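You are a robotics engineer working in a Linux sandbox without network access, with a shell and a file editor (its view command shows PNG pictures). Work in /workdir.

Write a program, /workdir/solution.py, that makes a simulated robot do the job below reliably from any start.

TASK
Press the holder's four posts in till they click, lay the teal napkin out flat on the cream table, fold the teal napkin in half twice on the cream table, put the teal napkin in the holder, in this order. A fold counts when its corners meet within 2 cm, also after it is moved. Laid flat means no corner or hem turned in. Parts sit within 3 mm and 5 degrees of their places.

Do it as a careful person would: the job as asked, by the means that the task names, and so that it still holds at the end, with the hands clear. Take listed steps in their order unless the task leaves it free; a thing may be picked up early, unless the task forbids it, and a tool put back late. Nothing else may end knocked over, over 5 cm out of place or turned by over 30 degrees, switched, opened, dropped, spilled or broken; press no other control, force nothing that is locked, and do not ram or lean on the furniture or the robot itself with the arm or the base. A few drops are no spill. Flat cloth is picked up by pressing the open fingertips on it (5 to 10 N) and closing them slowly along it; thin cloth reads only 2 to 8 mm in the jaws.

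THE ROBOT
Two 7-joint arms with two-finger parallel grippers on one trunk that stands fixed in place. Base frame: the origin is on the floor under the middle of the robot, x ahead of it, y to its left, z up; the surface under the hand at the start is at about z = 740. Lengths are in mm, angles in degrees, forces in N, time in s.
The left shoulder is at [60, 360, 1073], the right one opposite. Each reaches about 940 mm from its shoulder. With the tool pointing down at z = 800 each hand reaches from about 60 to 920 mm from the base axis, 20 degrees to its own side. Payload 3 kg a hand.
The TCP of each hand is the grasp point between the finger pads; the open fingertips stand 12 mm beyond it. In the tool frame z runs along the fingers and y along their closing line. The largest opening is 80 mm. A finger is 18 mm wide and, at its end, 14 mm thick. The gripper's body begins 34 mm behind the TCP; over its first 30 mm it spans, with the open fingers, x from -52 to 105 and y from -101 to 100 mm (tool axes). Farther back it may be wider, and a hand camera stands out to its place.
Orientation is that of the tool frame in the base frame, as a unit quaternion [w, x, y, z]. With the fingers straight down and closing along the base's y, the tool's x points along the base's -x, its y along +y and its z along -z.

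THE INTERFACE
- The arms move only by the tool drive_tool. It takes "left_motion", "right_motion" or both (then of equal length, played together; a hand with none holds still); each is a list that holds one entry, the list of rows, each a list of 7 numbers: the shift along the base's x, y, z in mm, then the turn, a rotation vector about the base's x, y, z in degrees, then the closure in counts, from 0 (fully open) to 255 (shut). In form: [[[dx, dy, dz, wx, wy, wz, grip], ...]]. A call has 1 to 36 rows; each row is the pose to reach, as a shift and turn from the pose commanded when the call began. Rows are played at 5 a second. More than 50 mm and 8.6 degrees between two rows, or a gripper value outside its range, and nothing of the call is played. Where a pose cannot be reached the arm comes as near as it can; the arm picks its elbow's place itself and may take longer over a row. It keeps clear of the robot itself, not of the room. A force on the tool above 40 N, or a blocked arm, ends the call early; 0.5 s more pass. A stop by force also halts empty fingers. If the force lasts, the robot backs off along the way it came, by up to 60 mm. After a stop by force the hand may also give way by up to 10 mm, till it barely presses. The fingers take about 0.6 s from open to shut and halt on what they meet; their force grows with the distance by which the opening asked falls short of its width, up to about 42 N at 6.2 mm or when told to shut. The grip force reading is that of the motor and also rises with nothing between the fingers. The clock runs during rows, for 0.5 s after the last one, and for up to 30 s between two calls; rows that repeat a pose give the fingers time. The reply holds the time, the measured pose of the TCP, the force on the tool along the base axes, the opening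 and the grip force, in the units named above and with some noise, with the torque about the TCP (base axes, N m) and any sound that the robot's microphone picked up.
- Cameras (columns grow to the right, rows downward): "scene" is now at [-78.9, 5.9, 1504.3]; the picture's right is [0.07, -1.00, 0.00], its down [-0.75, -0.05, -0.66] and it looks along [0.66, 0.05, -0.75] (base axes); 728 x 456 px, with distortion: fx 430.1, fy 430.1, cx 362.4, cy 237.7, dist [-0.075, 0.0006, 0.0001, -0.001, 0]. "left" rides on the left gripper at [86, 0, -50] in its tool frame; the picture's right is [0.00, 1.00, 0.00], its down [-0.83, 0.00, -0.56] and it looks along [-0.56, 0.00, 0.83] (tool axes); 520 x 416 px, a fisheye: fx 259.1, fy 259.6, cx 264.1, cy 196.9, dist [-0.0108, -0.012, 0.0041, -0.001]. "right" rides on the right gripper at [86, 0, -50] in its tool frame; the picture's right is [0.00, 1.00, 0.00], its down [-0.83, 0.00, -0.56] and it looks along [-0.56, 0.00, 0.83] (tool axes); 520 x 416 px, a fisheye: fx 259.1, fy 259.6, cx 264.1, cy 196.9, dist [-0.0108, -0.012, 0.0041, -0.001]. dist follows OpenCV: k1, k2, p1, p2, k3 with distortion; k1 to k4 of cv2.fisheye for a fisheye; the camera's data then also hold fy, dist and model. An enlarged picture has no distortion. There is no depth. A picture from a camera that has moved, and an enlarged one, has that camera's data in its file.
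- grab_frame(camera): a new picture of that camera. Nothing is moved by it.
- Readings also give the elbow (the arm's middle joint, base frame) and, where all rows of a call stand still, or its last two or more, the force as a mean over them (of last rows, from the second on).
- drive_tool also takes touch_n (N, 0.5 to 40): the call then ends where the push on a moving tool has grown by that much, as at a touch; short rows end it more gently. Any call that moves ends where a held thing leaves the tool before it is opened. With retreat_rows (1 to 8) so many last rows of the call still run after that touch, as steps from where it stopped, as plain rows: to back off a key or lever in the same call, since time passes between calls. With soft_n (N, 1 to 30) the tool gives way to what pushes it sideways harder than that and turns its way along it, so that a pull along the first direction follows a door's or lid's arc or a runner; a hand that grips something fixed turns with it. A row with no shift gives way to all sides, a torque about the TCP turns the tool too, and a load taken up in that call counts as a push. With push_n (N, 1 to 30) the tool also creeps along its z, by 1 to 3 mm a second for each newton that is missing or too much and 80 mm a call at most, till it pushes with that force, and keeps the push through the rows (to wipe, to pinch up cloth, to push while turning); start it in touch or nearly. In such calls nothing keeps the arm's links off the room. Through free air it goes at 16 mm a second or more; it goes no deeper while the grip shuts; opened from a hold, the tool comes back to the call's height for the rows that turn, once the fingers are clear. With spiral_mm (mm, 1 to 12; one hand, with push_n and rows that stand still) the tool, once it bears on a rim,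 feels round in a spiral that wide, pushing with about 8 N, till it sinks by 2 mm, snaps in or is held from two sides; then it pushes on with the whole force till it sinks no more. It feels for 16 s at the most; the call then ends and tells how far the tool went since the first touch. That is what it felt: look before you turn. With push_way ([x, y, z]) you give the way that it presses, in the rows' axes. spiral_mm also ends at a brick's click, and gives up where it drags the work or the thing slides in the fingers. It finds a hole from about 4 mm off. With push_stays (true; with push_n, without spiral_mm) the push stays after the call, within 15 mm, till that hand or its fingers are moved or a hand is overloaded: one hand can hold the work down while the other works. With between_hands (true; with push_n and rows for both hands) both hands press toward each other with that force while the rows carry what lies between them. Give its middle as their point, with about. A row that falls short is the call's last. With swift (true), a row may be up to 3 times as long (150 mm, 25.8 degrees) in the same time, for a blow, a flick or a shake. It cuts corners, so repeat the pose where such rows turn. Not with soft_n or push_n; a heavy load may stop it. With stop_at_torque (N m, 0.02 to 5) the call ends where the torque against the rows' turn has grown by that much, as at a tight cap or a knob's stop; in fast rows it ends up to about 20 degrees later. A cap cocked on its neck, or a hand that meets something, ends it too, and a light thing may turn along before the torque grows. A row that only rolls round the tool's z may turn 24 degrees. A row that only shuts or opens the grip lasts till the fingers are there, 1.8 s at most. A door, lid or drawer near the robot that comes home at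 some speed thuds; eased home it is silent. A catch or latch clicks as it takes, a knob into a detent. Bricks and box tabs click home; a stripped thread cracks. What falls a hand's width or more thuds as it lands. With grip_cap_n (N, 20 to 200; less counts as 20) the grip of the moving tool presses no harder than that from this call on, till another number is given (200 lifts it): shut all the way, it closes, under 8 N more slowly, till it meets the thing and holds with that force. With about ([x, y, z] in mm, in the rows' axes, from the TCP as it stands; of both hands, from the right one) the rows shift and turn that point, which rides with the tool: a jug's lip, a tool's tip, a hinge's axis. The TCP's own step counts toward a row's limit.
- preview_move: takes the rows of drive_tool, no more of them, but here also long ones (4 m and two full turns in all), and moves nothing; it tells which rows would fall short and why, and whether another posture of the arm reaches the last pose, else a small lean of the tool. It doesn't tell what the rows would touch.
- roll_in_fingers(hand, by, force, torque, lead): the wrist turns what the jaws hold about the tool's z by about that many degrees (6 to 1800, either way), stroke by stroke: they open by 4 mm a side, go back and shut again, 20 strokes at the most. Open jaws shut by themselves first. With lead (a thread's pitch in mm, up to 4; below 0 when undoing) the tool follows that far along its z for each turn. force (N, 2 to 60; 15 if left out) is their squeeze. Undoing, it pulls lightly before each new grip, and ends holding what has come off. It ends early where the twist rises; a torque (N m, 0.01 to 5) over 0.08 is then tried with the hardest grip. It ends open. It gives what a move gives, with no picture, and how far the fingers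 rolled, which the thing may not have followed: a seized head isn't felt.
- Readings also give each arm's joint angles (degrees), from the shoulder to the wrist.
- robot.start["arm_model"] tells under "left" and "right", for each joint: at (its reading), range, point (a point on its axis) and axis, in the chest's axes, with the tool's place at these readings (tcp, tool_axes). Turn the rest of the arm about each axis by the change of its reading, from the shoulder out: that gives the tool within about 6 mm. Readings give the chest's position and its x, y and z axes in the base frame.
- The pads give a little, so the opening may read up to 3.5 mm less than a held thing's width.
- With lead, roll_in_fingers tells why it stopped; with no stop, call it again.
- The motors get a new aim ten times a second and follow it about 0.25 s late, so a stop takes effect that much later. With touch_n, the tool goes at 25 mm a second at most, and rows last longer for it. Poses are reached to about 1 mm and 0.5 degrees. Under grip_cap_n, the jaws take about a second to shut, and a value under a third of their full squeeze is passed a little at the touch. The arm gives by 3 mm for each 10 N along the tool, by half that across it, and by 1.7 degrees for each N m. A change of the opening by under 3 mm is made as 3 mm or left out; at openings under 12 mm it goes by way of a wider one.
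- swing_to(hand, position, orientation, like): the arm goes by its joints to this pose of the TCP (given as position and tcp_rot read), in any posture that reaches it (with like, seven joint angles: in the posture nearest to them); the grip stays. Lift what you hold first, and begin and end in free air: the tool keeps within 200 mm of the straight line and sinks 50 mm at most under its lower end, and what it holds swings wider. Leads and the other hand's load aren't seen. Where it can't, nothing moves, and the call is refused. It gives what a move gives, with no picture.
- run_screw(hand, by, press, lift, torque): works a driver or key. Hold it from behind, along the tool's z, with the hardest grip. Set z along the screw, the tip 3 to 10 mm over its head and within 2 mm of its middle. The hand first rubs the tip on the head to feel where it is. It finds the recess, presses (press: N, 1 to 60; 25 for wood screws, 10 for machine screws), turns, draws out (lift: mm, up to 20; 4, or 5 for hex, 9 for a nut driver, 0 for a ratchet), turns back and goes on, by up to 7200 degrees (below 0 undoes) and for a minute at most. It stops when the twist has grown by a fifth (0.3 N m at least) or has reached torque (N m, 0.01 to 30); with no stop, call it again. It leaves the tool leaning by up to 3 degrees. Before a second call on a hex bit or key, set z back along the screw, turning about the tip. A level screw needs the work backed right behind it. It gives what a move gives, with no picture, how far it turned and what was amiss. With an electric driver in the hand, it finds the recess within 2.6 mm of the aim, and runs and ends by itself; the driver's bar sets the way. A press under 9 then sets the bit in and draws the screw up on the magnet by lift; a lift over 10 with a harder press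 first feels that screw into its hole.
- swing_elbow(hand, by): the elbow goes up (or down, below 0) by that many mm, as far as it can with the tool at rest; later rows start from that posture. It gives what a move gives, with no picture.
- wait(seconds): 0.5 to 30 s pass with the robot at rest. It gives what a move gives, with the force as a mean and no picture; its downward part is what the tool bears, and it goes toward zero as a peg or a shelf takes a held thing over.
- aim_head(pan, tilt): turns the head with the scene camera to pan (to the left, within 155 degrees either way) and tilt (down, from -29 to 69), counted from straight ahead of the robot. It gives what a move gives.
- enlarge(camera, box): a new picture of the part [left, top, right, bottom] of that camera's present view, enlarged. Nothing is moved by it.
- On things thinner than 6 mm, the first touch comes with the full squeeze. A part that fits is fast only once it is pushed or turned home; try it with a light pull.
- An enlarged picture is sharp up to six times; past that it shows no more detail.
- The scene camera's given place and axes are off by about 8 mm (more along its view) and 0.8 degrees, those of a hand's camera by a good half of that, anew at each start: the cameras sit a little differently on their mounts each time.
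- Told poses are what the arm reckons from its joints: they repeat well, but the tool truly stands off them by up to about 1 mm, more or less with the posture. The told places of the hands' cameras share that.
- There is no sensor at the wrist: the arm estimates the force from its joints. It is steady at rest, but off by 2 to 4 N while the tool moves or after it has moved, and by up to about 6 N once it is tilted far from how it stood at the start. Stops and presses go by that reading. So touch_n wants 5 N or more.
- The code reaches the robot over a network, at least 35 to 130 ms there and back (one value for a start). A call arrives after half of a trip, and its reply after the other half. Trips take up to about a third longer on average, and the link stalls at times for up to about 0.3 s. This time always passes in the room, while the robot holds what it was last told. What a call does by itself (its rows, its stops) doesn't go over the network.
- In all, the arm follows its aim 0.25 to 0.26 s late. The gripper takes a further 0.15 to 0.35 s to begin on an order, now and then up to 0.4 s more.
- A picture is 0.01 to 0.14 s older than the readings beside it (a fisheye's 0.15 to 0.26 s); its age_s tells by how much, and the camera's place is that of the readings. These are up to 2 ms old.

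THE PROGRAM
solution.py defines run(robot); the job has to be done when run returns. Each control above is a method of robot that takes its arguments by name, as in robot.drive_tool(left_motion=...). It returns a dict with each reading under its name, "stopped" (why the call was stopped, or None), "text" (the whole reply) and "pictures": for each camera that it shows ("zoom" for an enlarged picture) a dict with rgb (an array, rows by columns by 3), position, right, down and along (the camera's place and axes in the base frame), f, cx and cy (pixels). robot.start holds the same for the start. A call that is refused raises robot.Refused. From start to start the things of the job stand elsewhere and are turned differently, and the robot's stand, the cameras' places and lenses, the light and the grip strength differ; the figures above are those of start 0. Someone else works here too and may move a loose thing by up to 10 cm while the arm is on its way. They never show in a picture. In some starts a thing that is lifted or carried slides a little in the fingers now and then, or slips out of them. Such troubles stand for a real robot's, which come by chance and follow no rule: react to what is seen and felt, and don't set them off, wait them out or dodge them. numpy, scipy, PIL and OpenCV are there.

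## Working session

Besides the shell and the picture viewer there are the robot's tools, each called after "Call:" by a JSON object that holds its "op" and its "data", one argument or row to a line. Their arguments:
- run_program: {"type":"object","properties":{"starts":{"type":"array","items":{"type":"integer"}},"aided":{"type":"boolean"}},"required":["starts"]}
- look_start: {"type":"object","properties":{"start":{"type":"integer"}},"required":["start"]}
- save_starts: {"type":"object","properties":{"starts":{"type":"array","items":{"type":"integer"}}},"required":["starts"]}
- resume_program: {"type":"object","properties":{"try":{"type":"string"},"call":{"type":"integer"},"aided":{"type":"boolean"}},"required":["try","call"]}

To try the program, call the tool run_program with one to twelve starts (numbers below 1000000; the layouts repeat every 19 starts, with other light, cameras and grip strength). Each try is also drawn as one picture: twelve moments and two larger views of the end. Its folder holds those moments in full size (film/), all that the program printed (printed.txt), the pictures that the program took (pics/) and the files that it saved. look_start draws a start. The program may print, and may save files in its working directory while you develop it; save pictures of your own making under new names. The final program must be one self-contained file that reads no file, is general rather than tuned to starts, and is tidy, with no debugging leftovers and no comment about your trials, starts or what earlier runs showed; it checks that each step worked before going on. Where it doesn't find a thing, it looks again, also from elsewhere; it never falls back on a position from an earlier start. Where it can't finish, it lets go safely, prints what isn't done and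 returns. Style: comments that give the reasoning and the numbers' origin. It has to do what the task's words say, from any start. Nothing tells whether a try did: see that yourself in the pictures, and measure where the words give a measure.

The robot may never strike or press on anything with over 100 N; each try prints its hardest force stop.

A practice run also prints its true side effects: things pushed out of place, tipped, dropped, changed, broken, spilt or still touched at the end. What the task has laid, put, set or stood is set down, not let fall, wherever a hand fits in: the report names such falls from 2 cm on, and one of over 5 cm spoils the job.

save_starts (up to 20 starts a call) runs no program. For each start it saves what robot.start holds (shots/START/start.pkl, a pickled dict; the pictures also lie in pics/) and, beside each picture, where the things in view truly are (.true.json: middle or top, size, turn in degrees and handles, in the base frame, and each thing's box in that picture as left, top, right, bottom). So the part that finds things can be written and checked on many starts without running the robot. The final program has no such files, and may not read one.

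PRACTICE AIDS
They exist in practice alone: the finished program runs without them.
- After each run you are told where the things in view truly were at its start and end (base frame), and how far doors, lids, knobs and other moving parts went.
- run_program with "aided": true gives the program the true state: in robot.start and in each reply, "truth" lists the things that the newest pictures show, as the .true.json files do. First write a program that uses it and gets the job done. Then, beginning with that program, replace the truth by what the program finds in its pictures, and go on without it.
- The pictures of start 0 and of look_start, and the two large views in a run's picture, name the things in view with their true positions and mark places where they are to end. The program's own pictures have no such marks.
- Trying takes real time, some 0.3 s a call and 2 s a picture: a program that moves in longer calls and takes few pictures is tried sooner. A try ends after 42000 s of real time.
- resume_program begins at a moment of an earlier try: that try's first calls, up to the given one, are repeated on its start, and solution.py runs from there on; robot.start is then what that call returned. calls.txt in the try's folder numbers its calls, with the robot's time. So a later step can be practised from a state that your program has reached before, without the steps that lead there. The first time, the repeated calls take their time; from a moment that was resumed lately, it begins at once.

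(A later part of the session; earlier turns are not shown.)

View /workdir/v/b.png

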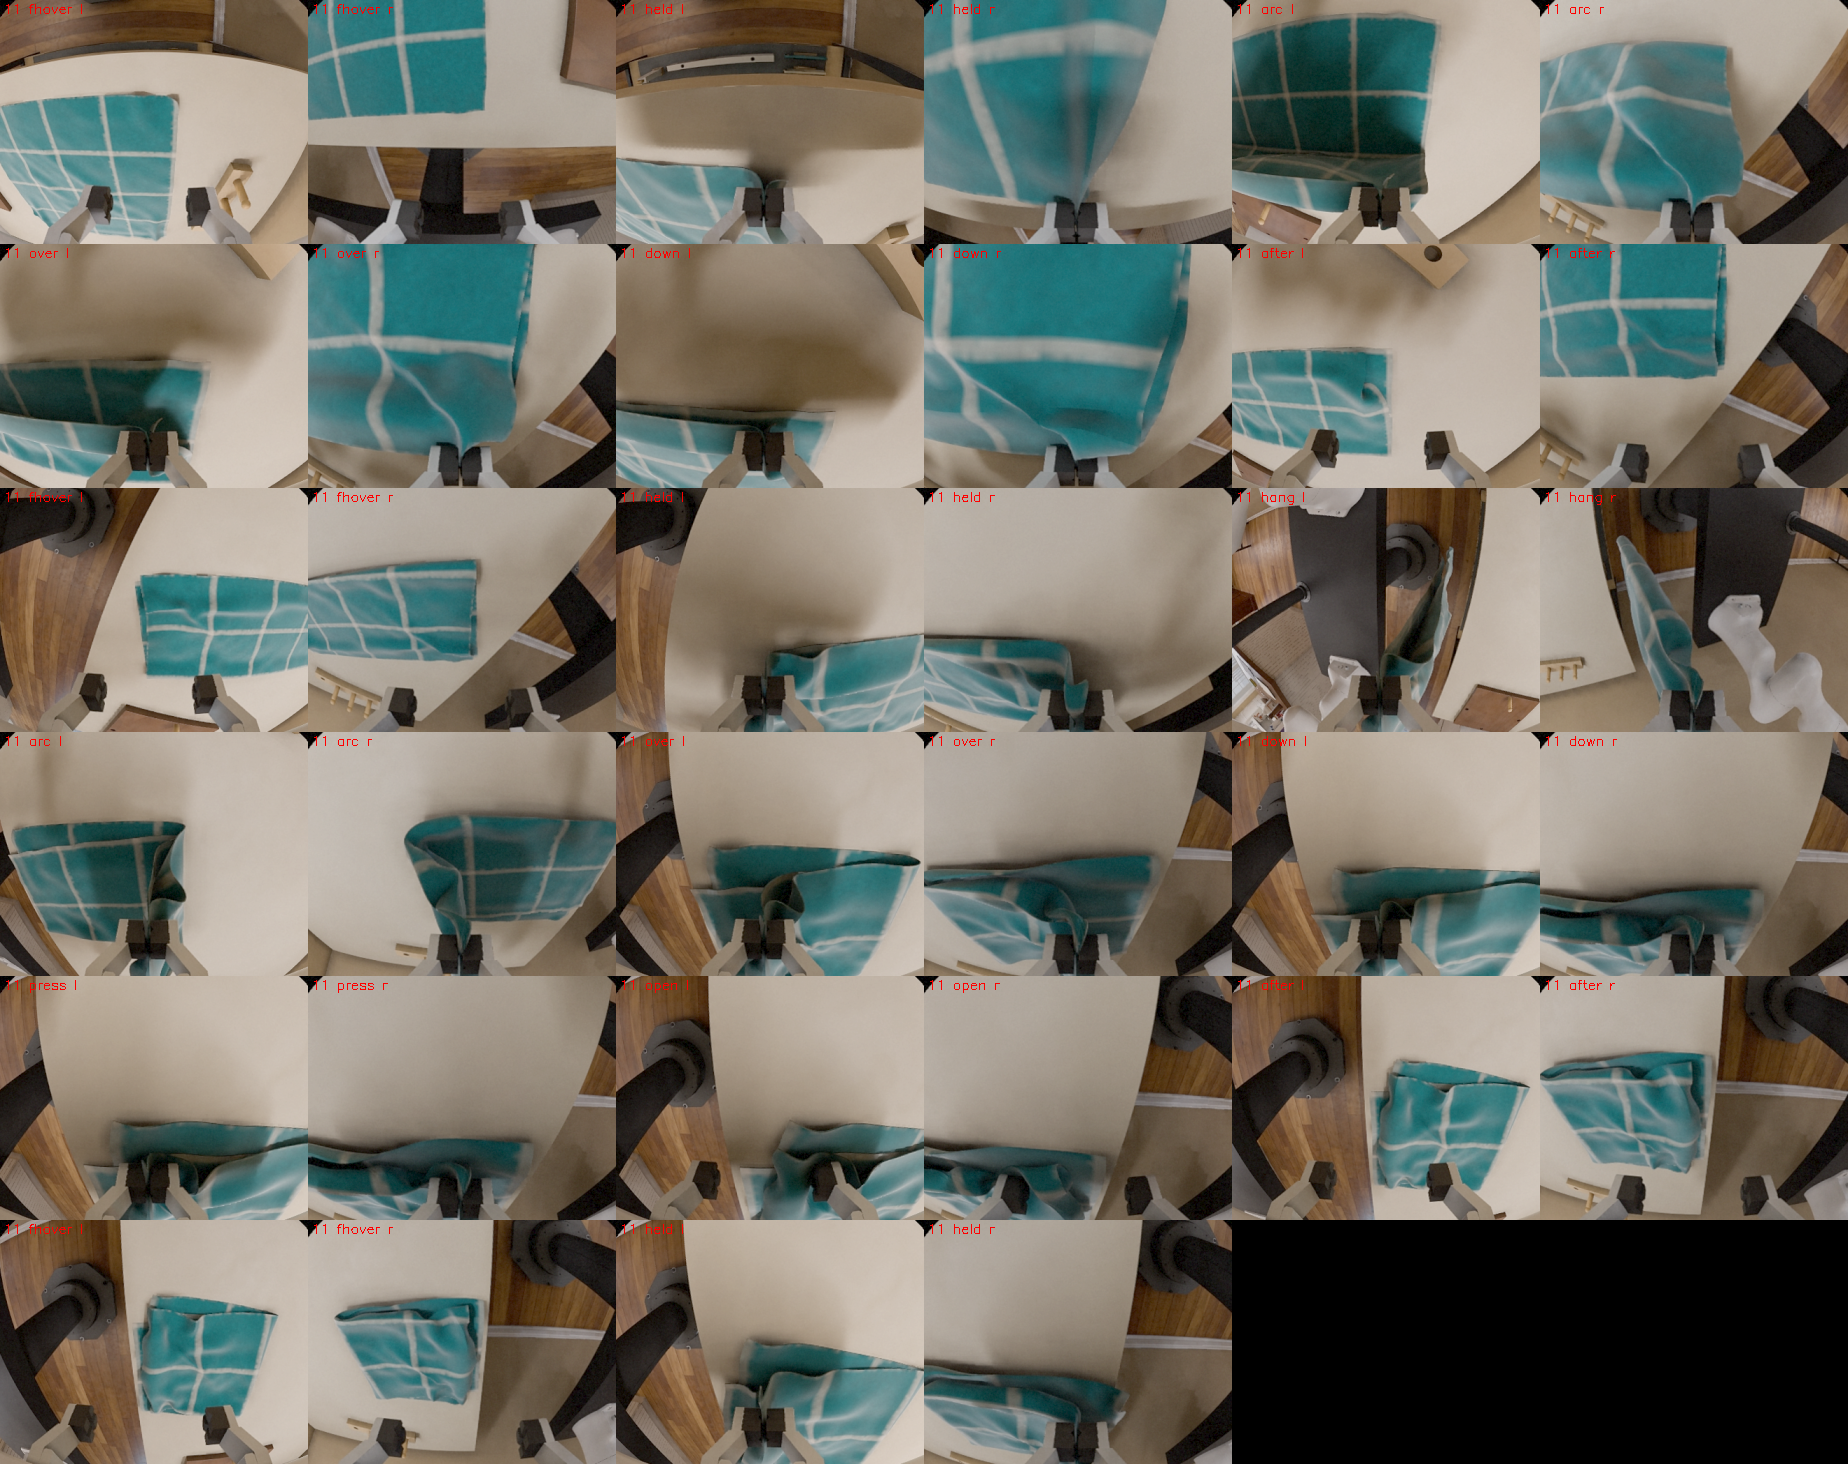

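View /workdir/v/a.png

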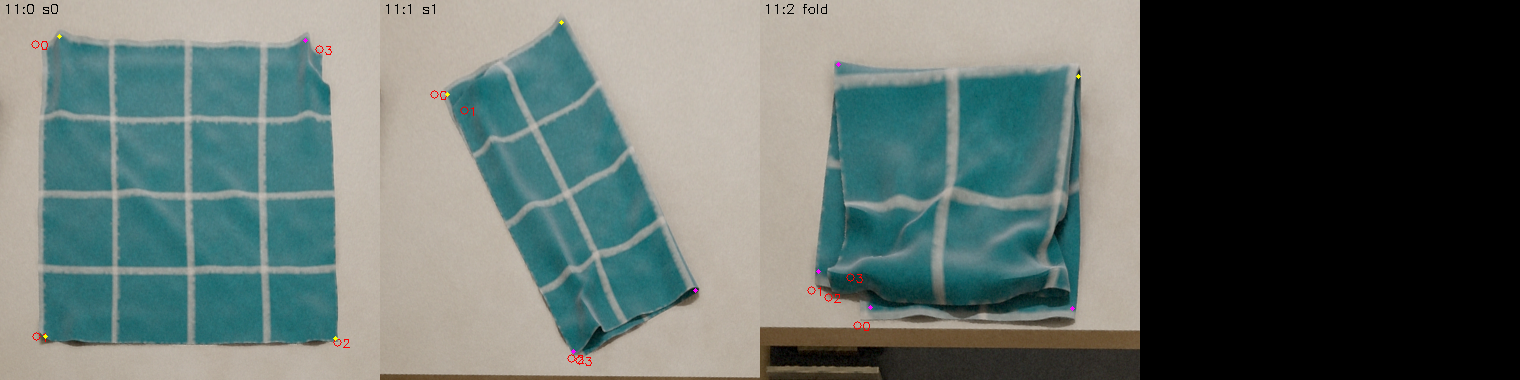

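```bash
cd /workdir && cp -r src bak/c9 && cat > /tmp/e1.py <<'EOF'
import sys; sys.path.insert(0,'/tmp')
from ed import *
between(E_,'def find_corner(',None,'''def cloth_in(view, cream, grid):
    """Which points of a grid, in steps of 0.5 mm, show the napkin with its pale border."""
    teal = teal_in(view, cream, grid)
    tint, gap = view.sample(grid, tints(view, cream))[..., 0], ndimage.distance_transform_edt(~teal) * 0.5
    table = ((gap > 14) & (gap < 26) & seen(view, grid)).astype(np.float32)
    # The border is bluer than the table beside it by 0.06 and more; in a shadow both are redder.
    beside = cv2.GaussianBlur(tint * table, (0, 0), 24) / np.maximum(cv2.GaussianBlur(table, (0, 0), 24), 1e-3)
    return ndimage.binary_opening(teal | (tint < beside - 0.04) & (gap < 12) & seen(view, grid), iterations=3)


def level_grid(origin, ahead, across, rows, columns):
    """Points on a lying cloth, in steps of 0.5 mm over those two ranges."""
    grid = origin + np.arange(*rows, 0.5)[:, None, None] * ahead + np.arange(*columns, 0.5)[:, None] * across
    return np.dstack([grid, np.full(grid.shape[:2], TABLE_Z + 2)])


def find_tip(view, cream, place, out):
    """The cloth's outermost point near a place, and its width 6 mm behind that; or None.

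    An open corner is 14 to 27 mm wide there, one that is turned in 30 and more.
    """
    grid = level_grid(place, out, left_of(out), (-70, 70), (-70, 70))
    cloth = cloth_in(view, cream, grid)
    end = max(np.flatnonzero(cloth.sum(1) > 2), default=0)
    if not 12 <= end < len(cloth) - 1:
        return None
    return grid[end - 6][cloth[end - 6]].mean(0)[:2] + 3 * out, cloth[end - 12].sum() * 0.5


def find_corner(view, cream, guess, ahead, across, reach, length=110.0):
    """Where a hem meets a side within `reach` of a guess, and the way that hem runs; or None.

    The cloth lies `ahead` of the hem and `across` from the side. So much of the hem's length is used.
    """
    grid = level_grid(guess, ahead, across, (-reach - 25, reach + 70), (-reach - 25, reach + length))
    cloth, visible = cloth_in(view, cream, grid), seen(view, grid)

    def edge(cloth, visible, lines):
        """(line, first point with cloth) for those lines on which bare table is seen before it."""
        lines = lines[lines < len(cloth)]
        first = cloth[lines].argmax(1)
        return np.c_[lines, first][(first > 20) & visible[lines, first - 20]]

    hem = edge(cloth.T, visible.T, int(2 * (2 * reach + 25)) + np.arange(0, 120, 4))
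    if len(hem) < 8:
        return None
    side = edge(cloth, visible, int(np.median(hem[:, 1])) + np.arange(24, 100, 4))
    if len(side) < 8:
        return None
    column = np.median(side[:, 1])
    hem = edge(cloth.T, visible.T, int(column) + np.arange(20, int(2 * length), 4))
    if len(hem) < 20:
        return None
    slope = stats.theilslopes(hem[:, 1], hem[:, 0])[0]
    row = np.median(hem[:, 1] - slope * (hem[:, 0] - column))
    column += slope * (np.median(side[:, 0]) - row)
    return grid[0, 0, :2] + (row * ahead + column * across) / 2, unit(across + slope * ahead)
''')
sub(A,'from scipy import ndimage, optimize','from scipy import ndimage, optimize, stats')
sub(G,'found = find_corner(view, room.cream[hand], place, out)','found = find_tip(view, room.cream[hand], place, out)')
EOF
python3 /tmp/e1.py && cat > /tmp/fc2.py <<'EOF'
import sys,pickle,glob,time,numpy as np
sys.path.insert(0,'/workdir/src')
from dev import load_mod
m=load_mod(); rng=np.random.default_rng(0)
for run in sorted(glob.glob('/workdir/runs/055_start*')):
    try: D=pickle.load(open(run+'/seen.pkl','rb'))
    except Exception: continue
    out=[]
    for d in D:
        if d['tag']!='corner' or not d['truth']: continue
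        C=np.array(d['truth']['own_corners']); v=m.View(d['picture'],d['mount'])
        k=int(np.argmin(np.linalg.norm(C[:,:2]-v.eye[:2],axis=1)))
        a,b=C[(k+1)%4,:2]-C[k,:2],C[k-1,:2]-C[k,:2]
        if min(np.linalg.norm(a),np.linalg.norm(b))<362 or C[k,2]>745: continue
        ac=m.unit(a); ah=m.left_of(ac)*np.sign(m.left_of(ac)@b)
        t=time.process_time(); r=m.find_corner(v,d['cream'],C[k,:2]+rng.uniform(-15,15,2),ah,ac,25.); t=time.process_time()-t
        out.append('None' if r is None else f"c{k} {(r[0]-C[k,:2])@ah:.0f},{(r[0]-C[k,:2])@ac:.0f},{np.degrees(r[1]@ah):.0f}")
    print(run[-7:],' | '.join(out[:14]))
print(t)
EOF
python3 /tmp/fc2.py
```

```text
_start0 c2 -3,-3,-0 | c2 -3,-3,-1 | c3 2,-2,-2 | c3 2,-2,-2
_start1 
start10 
start11 c2 -3,-1,-1 | c2 -2,-1,-1
start15 
_start2 c2 -2,1,-1 | c2 -3,1,-1
_start4 
_start5 c1 -0,1,-5 | c1 -2,2,-4
_start6 
_start7 
_start8 
_start9 
0.07239838500000007
```

```bash
cd /workdir && sed -i 's/<362 or C\[k,2\]>745/<335 or C[k,2]>750/' /tmp/fc2.py && python3 /tmp/fc2.py; cat > /tmp/fc3.py <<'EOF'
import sys,pickle,glob,time,numpy as np
sys.path.insert(0,'/workdir/src')
from dev import load_mod
m=load_mod(); rng=np.random.default_rng(0)
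for run in sorted(glob.glob('/workdir/runs/0[67]?_start11')):
    try: D=pickle.load(open(run+'/seen.pkl','rb'))
    except Exception: continue
    out=[]
    for d in D:
        if d['tag'] not in('arc',) or not d['truth']: continue
        C=np.array(d['truth']['own_corners']); v=m.View(d['picture'],d['mount'])
        low=np.argsort(C[:,2])[:2]
        if m.dist(*C[low])<300: continue
        L,R=C[low][np.argsort(-C[low,1])][:,:2]; a=m.unit(L-R); ah=-m.left_of(a)
        c,ac=(L,-a) if d['camera']=='left' else (R,a)
        r=m.find_corner(v,d['cream'],c+rng.uniform(-25,25,2),ah,ac,40.,300.)
        out.append(d['camera'][0]+(' None' if r is None else f" {(r[0]-c)@ah:.0f},{(r[0]-c)@ac:.0f},{np.degrees(r[1]@ah):.1f}"))
    if out: print(run[-11:],' | '.join(out[:14]))
EOF
python3 /tmp/fc3.py
```

```text
_start0 c2 -3,-3,-0 | c2 -3,-3,-1 | c3 2,-2,-2 | c3 2,-2,-2
_start1 c1 -23,-28,2 | c0 -0,7,-3 | c0 -1,6,-2
start10 c1 -22,-11,6 | c1 -20,-11,5 | c0 0,-1,-4 | c0 0,-1,-4
start11 c2 -2,-1,-1 | c2 -2,-1,-1
start15 
_start2 c3 2,-4,-9 | c3 0,-3,-8 | c2 -2,1,-1 | c2 -3,1,-1
_start4 c3 1,-0,-0 | c3 3,-0,-0
_start5 c1 -0,1,-5 | c1 -2,2,-4 | c0 -1,-1,-0 | c0 -1,0,0
_start6 c2 1,-5,-3 | c2 -2,-4,-2
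_start7 
_start8 
_start9 
0.07106454299999987
060_start11 l None | r None
065_start11 l -5,2,0.3 | r -7,1,3.7
069_start11 l -2,2,0.7 | r -4,1,2.0
075_start11 l None | r None
076_start11 l -13,-3,0.0 | r None
079_start11 l 1,-1,-1.4 | r None
```

```bash
cd /workdir && cat > /tmp/fc4.py <<'EOF'
import sys,pickle,glob,time,numpy as np,cv2
sys.path.insert(0,'/workdir/src')
from dev import load_mod,sheet
m=load_mod(); ims=[]
for run in sorted(glob.glob('/workdir/runs/0[67]?_start11')):
    try: D=pickle.load(open(run+'/seen.pkl','rb'))
    except Exception: continue
    for d in D:
        if d['tag'] not in('arc',) or not d['truth'] or d['camera']!='left': continue
        C=np.array(d['truth']['own_corners']); v=m.View(d['picture'],d['mount'])
        low=np.argsort(C[:,2])[:2]
        if m.dist(*C[low])<300: continue
        L,R=C[low][np.argsort(-C[low,1])][:,:2]; a=m.unit(L-R); ah=-m.left_of(a)
        g=m.level_grid(L,ah,-a,(-65,110),(-65,400)); im=v.sample(g).copy(); cl=m.cloth_in(v,d['cream'],g)
        im=np.clip(255*(im/255.)**.6,0,255).astype(np.uint8); im[~m.seen(v,g)]//=2
        im[cl^m.ndimage.binary_erosion(cl)]=(255,0,0)
        for c in C[low]: cv2.circle(im,(int(2*(65-(c[:2]-L)@a)),int(2*(65+(c[:2]-L)@ah))),5,(0,0,255),1)
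        cv2.putText(im,run[-11:]+str(C[low,2].round()),(3,15),0,.5,(0,0,0),1); ims.append(im)
sheet(ims,2,800)
EOF
python3 /tmp/fc4.py
```

```text
(no output)
```

View /workdir/v/a.png

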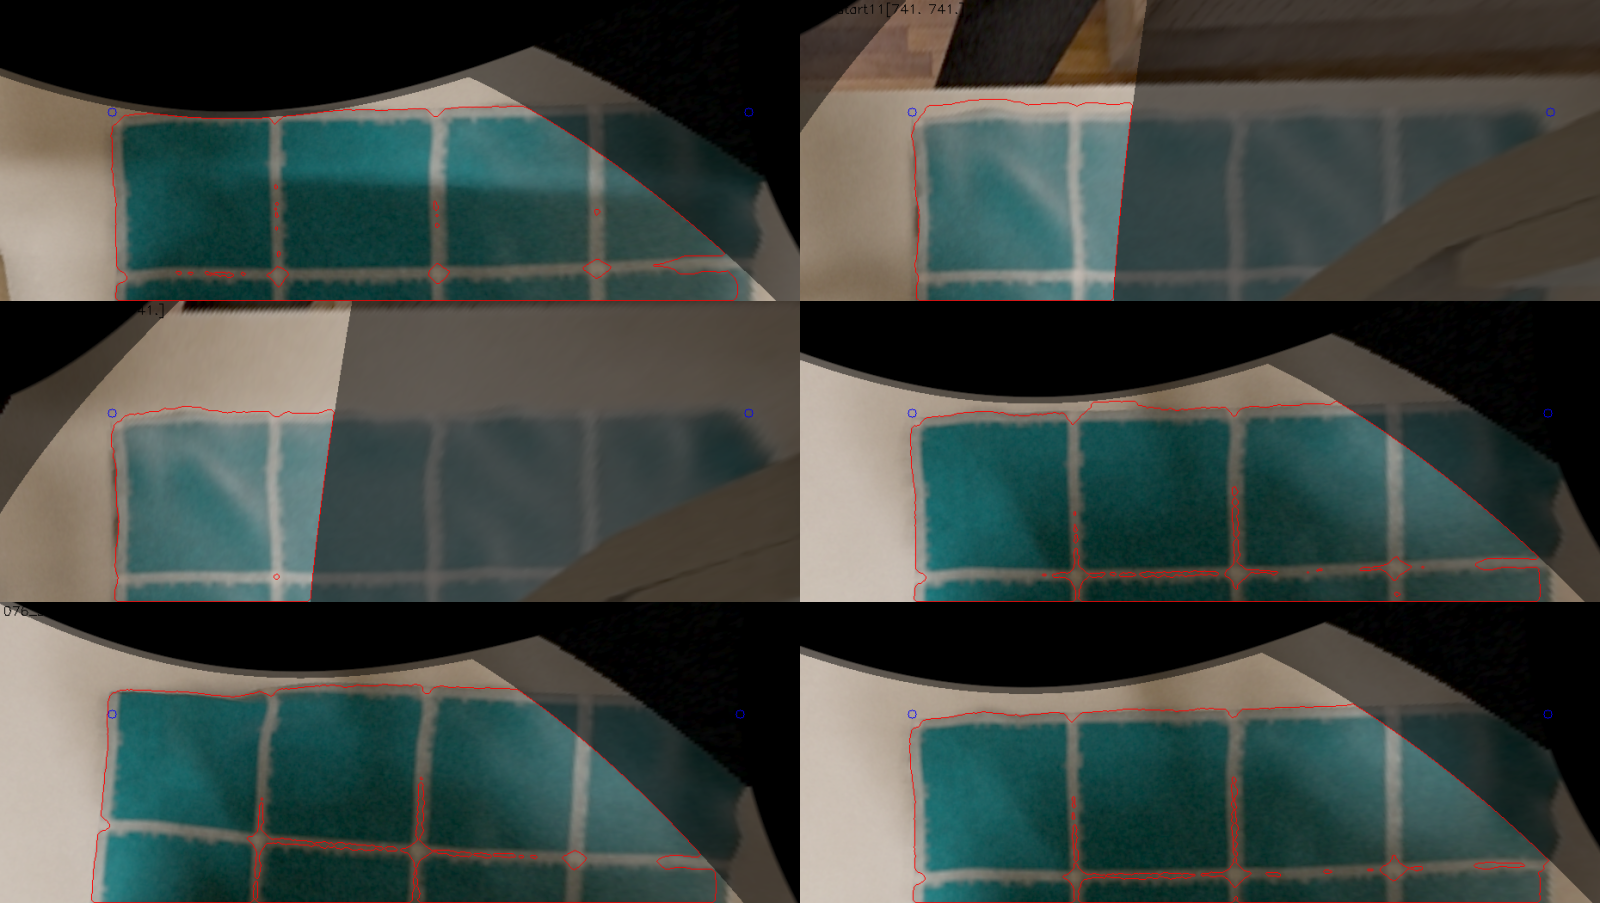

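```bash
cd /workdir && cat > /tmp/t20.py <<'EOF'
import sys; sys.path.insert(0,'/tmp')
from off import *
np.set_printoptions(precision=0,suppress=True,linewidth=200)
for hand,ys in(('left',(280,230,180,130,70)),('right',(60,0,-60,-120))):
  for lean in ((0,0),(0,-10*m.SIDE[hand]),(12,0),(-15,0)):
    print(hand,lean)
    for y in ys:
        print(y,[ (round(m.wrist_bend(hand,p)) if m.reaches(hand,p) else '-') for x in range(380,860,40) for p in [m.Pose((x,y,752),0,lean)]])
print(list(range(380,860,40)))
for r in sorted(glob.glob('/workdir/runs/055_start*')) if (glob:=__import__('glob')) else 0:
    R=room_for(r.split('/')[-1]); print(r[-7:],R.table,R.holder,R.block,round(R.lane), m.placed(m.rectangle(*m.BLOCK_SIZE),R.block)[:,1].min().round())
EOF
python3 /tmp/t20.py; cat src/layouts.py; cat src/z22.py | head -40
```

```text
left (0, 0)
280 [9, 14, 18, 22, 26, 31, 35, 40, 44, 50, 56, 64]
230 [11, 15, 19, 23, 28, 32, 36, 41, 46, 51, 57, '-']
180 [14, 17, 21, 25, 29, 33, 38, 42, 47, 53, 59, '-']
130 [16, 20, 24, 27, 31, 35, 40, 44, 49, 55, 62, '-']
70 [21, 24, 27, 31, 34, 38, 43, 47, 53, 59, '-', '-']
left (0, -10.0)
280 [12, 15, 18, 22, 26, 30, 35, 39, 44, 49, 55, 63]
230 [11, 14, 18, 22, 26, 30, 34, 39, 44, 49, 56, 64]
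180 [11, 14, 18, 22, 26, 30, 35, 39, 44, 50, 56, '-']
130 [11, 15, 18, 22, 27, 31, 35, 40, 45, 51, 58, '-']
70 [13, 16, 20, 24, 28, 32, 37, 42, 47, 53, 61, '-']
left (12, 0)
280 ['-', 7, 3, 4, 8, 12, 16, 21, 26, 31, 36, 43]
230 [9, 6, 4, 6, 10, 14, 18, 22, 27, 32, 38, 44]
180 [7, 6, 6, 9, 12, 16, 20, 24, 29, 34, 40, 47]
130 [7, 8, 10, 12, 15, 19, 23, 27, 31, 37, 42, 50]
70 [11, 12, 14, 17, 20, 23, 27, 31, 35, 40, 47, '-']
left (-15, 0)
280 [33, 37, 41, 45, 49, 53, 58, 63, 68, 75, '-', '-']
230 [34, 38, 41, 45, 50, 54, 59, 64, 69, 76, '-', '-']
180 [35, 39, 43, 47, 51, 55, 60, 65, 71, 78, '-', '-']
130 [37, 40, 44, 48, 52, 57, 62, 67, 73, '-', '-', '-']
70 [39, 43, 47, 51, 55, 59, 64, 70, 77, '-', '-', '-']
right (0, 0)
60 [31, 34, 37, 40, 44, 48, 52, 58, 65, '-', '-', '-']
0 [26, 29, 32, 35, 39, 43, 47, 52, 58, '-', '-', '-']
-60 [21, 24, 28, 31, 35, 39, 43, 48, 53, 60, '-', '-']
-120 [17, 21, 24, 28, 32, 36, 40, 45, 50, 56, 63, '-']
right (0, 10.0)
60 [20, 23, 26, 30, 34, 39, 43, 49, 55, '-', '-', '-']
0 [16, 19, 23, 27, 31, 35, 40, 45, 50, 57, '-', '-']
-60 [13, 17, 20, 24, 28, 33, 37, 42, 47, 54, '-', '-']
-120 [11, 15, 19, 23, 27, 31, 35, 40, 45, 51, 58, '-']
right (12, 0)
60 [22, 24, 26, 28, 31, 34, 37, 42, 47, 54, '-', '-']
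0 [17, 18, 20, 22, 25, 28, 32, 36, 41, 46, '-', '-']
-60 [11, 13, 15, 17, 20, 24, 27, 31, 36, 41, 48, '-']
-120 [8, 8, 10, 13, 16, 20, 23, 27, 32, 37, 43, 51]
right (-15, 0)
60 [47, 50, 54, 58, 62, 67, 73, '-', '-', '-', '-', '-']
0 [43, 47, 50, 54, 58, 63, 68, 75, '-', '-', '-', '-']
-60 [40, 43, 47, 51, 55, 60, 65, 70, 77, '-', '-', '-']
-120 [37, 41, 45, 49, 53, 57, 62, 67, 74, '-', '-', '-']
[380, 420, 460, 500, 540, 580, 620, 660, 700, 740, 780, 820]
_start0 [720.  70.   0.] [ 603. -283.   -1.] [592. 456.  -8.] 133 422.0
_start1 [672.  22.   0.] [ 654. -334.   -1.] [504. 400. -12.] 84 359.0
start10 [676.  18.  -1.] [ 661. -332.   -0.] [566. 347.   8.] 84 314.0
start11 [772.  18.  -1.] [ 657. -333.   -2.] [683. 357. -12.] 86 317.0
start15 [568.  14.  -1.] [ 432. -252.  -46.] [566. 332.  -2.] 123 308.0
_start2 [572.  70.   0.] [ 454. -275.   -3.] [552. 445.  12.] 148 405.0
_start4 [672.  14.   0.] [ 560. -285.   25.] [540. 347.   2.] 109 323.0
_start5 [620.  18.   0.] [ 606. -333.    2.] [390. 373.  35.] 74 299.0
_start6 [672.  70.   0.] [ 557. -239.   -4.] [564. 450.   8.] 184 416.0
_start7 [572. 118.   0.] [ 508. -172.  -31.] [541. 503. -12.] 238 462.0
_start8 [676.  18.  -1.] [ 647. -274.   28.] [542. 384. -22.] 119 328.0
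_start9 [672.  18.  -1.] [ 622. -333.   -4.] [658. 391.  21.] 90 336.0
import json, numpy as np
def layout(i):
    th={}; posts=[]
    for c in ['scene','left','right']:
        for x in json.load(open(f'/workdir/shots/{i}/pics/000_{c}.true.json'))['things']:
            if 'post' in x['name']:
                if x['centre'] not in posts: posts.append(x['centre'])
            else: th[x['name']]=x
    th['posts']=posts
    return th
def rect(c,size,yaw):
    a=np.radians(yaw); u=np.array([np.cos(a),np.sin(a)]); v=np.array([-u[1],u[0]])
    return np.array([np.array(c[:2])+sx*u*size[0]/2+sy*v*size[1]/2 for sx,sy in [(-1,-1),(1,-1),(1,1),(-1,1)]])
def tc(n,cam='left'):
    n.rig.look(cam); C=corners(n.rig)
    if C is None: n.rig.look('scene'); C=corners(n.rig)
    return C
def rakes(left,right,ahead,jaws,foot,insets,push,kind):
    along=unit(left-right); P={}
    for h,c in (('left',left),('right',right)):
        if kind=='b': P[h]=Pinch(c+(jaws/2+foot)*ahead-SIDE[h]*insets[h]*along,angle_of(along),jaws,jaws/2*ahead,push=push)
        else: P[h]=Pinch(c+insets[h]*ahead-SIDE[h]*(jaws/2+foot)*along,angle_of(ahead),jaws,-SIDE[h]*jaws/2*along,push=push)
    return P
def kp(n,tag):
    for h in HANDS: keep(n.room,tag,n.rig.look(h),h); SAVED[-1]['poses']={k:(p.p,p.yaw,p.lean) for k,p in n.hands.poses(HANDS).items()}
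def sfold(n,held,free,left,right,hem,angle,kind='b',jaws=44.,foot=5.,insets=(10,10),push=7,shrink=8.,endz=7.,iron=0,taut=True):
    H,rig=n.hands,n.rig; along=unit(left-right); ah=-left_of(along)
    P=rakes(left,right,ah,jaws,foot,dict(zip(HANDS,insets)),push,kind)
    back=jaws+foot if kind=='b' else insets[0]; L=374-back; ahead=heading(angle); R=187-back-4
    def route(hold):
        for lead in (90,60,35,10):
            start=hem-lead*ahead
            if start[0]>NEAREST_X and hold.poses(start,TOUCH_Z+L+25,angle): break
        marks=[(-lead,L+2),(25,L-50)]+[(187+R*math.cos(a),R*math.sin(a)) for a in np.radians([70,90,110,130,150])]
        return hold.lift_way(start,TOUCH_Z+L+25,angle)+[hold.poses(hem+s*ahead,TOUCH_Z+z,angle) for s,z in marks]+[hold.poses(hem+back*ahead,TOUCH_Z+endz,angle)]
    poses=H.plan(P,route)
    log('SFOLD',kind,jaws,foot,insets,push,'iron',iron,'t',rig.now['time_s'])
    if poses is None or not H.hover(P,poses): log('no plan',poses); return False
    kp(n,'fhover')
    if not H.pinch(poses): H.let_go(); return False
    kp(n,'held')
    way=route(Hold(H.poses())); H.carry(way[:5],160)
    if taut: H.draw_taut(Hold(H.poses()).gap+12,3.)
    log(' hang',round(Hold(H.poses()).gap),[rig.width(h) for h in HANDS],tc(n).astype(int).tolist())
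    kp(n,'hang'); keep(n.room,'hang',rig.look('scene'))
    way=route(Hold(H.poses())); H.carry(way[5:-1],130)
    kp(n,'over')
    for z in (30.,endz):
        C=tc(n); hold=Hold(H.poses()); a=left_of(heading(hold.angle))
        A=C[free[0]].mean(0)[:2]; 
        if free[1]: B=C[free[1]].mean(0)[:2]; a=unit(A-B)
        ah=-left_of(a)
        if kind=='b': T=A+(back-shrink)*ah-insets[0]*a; mid=T-hold.gap/2*a
```

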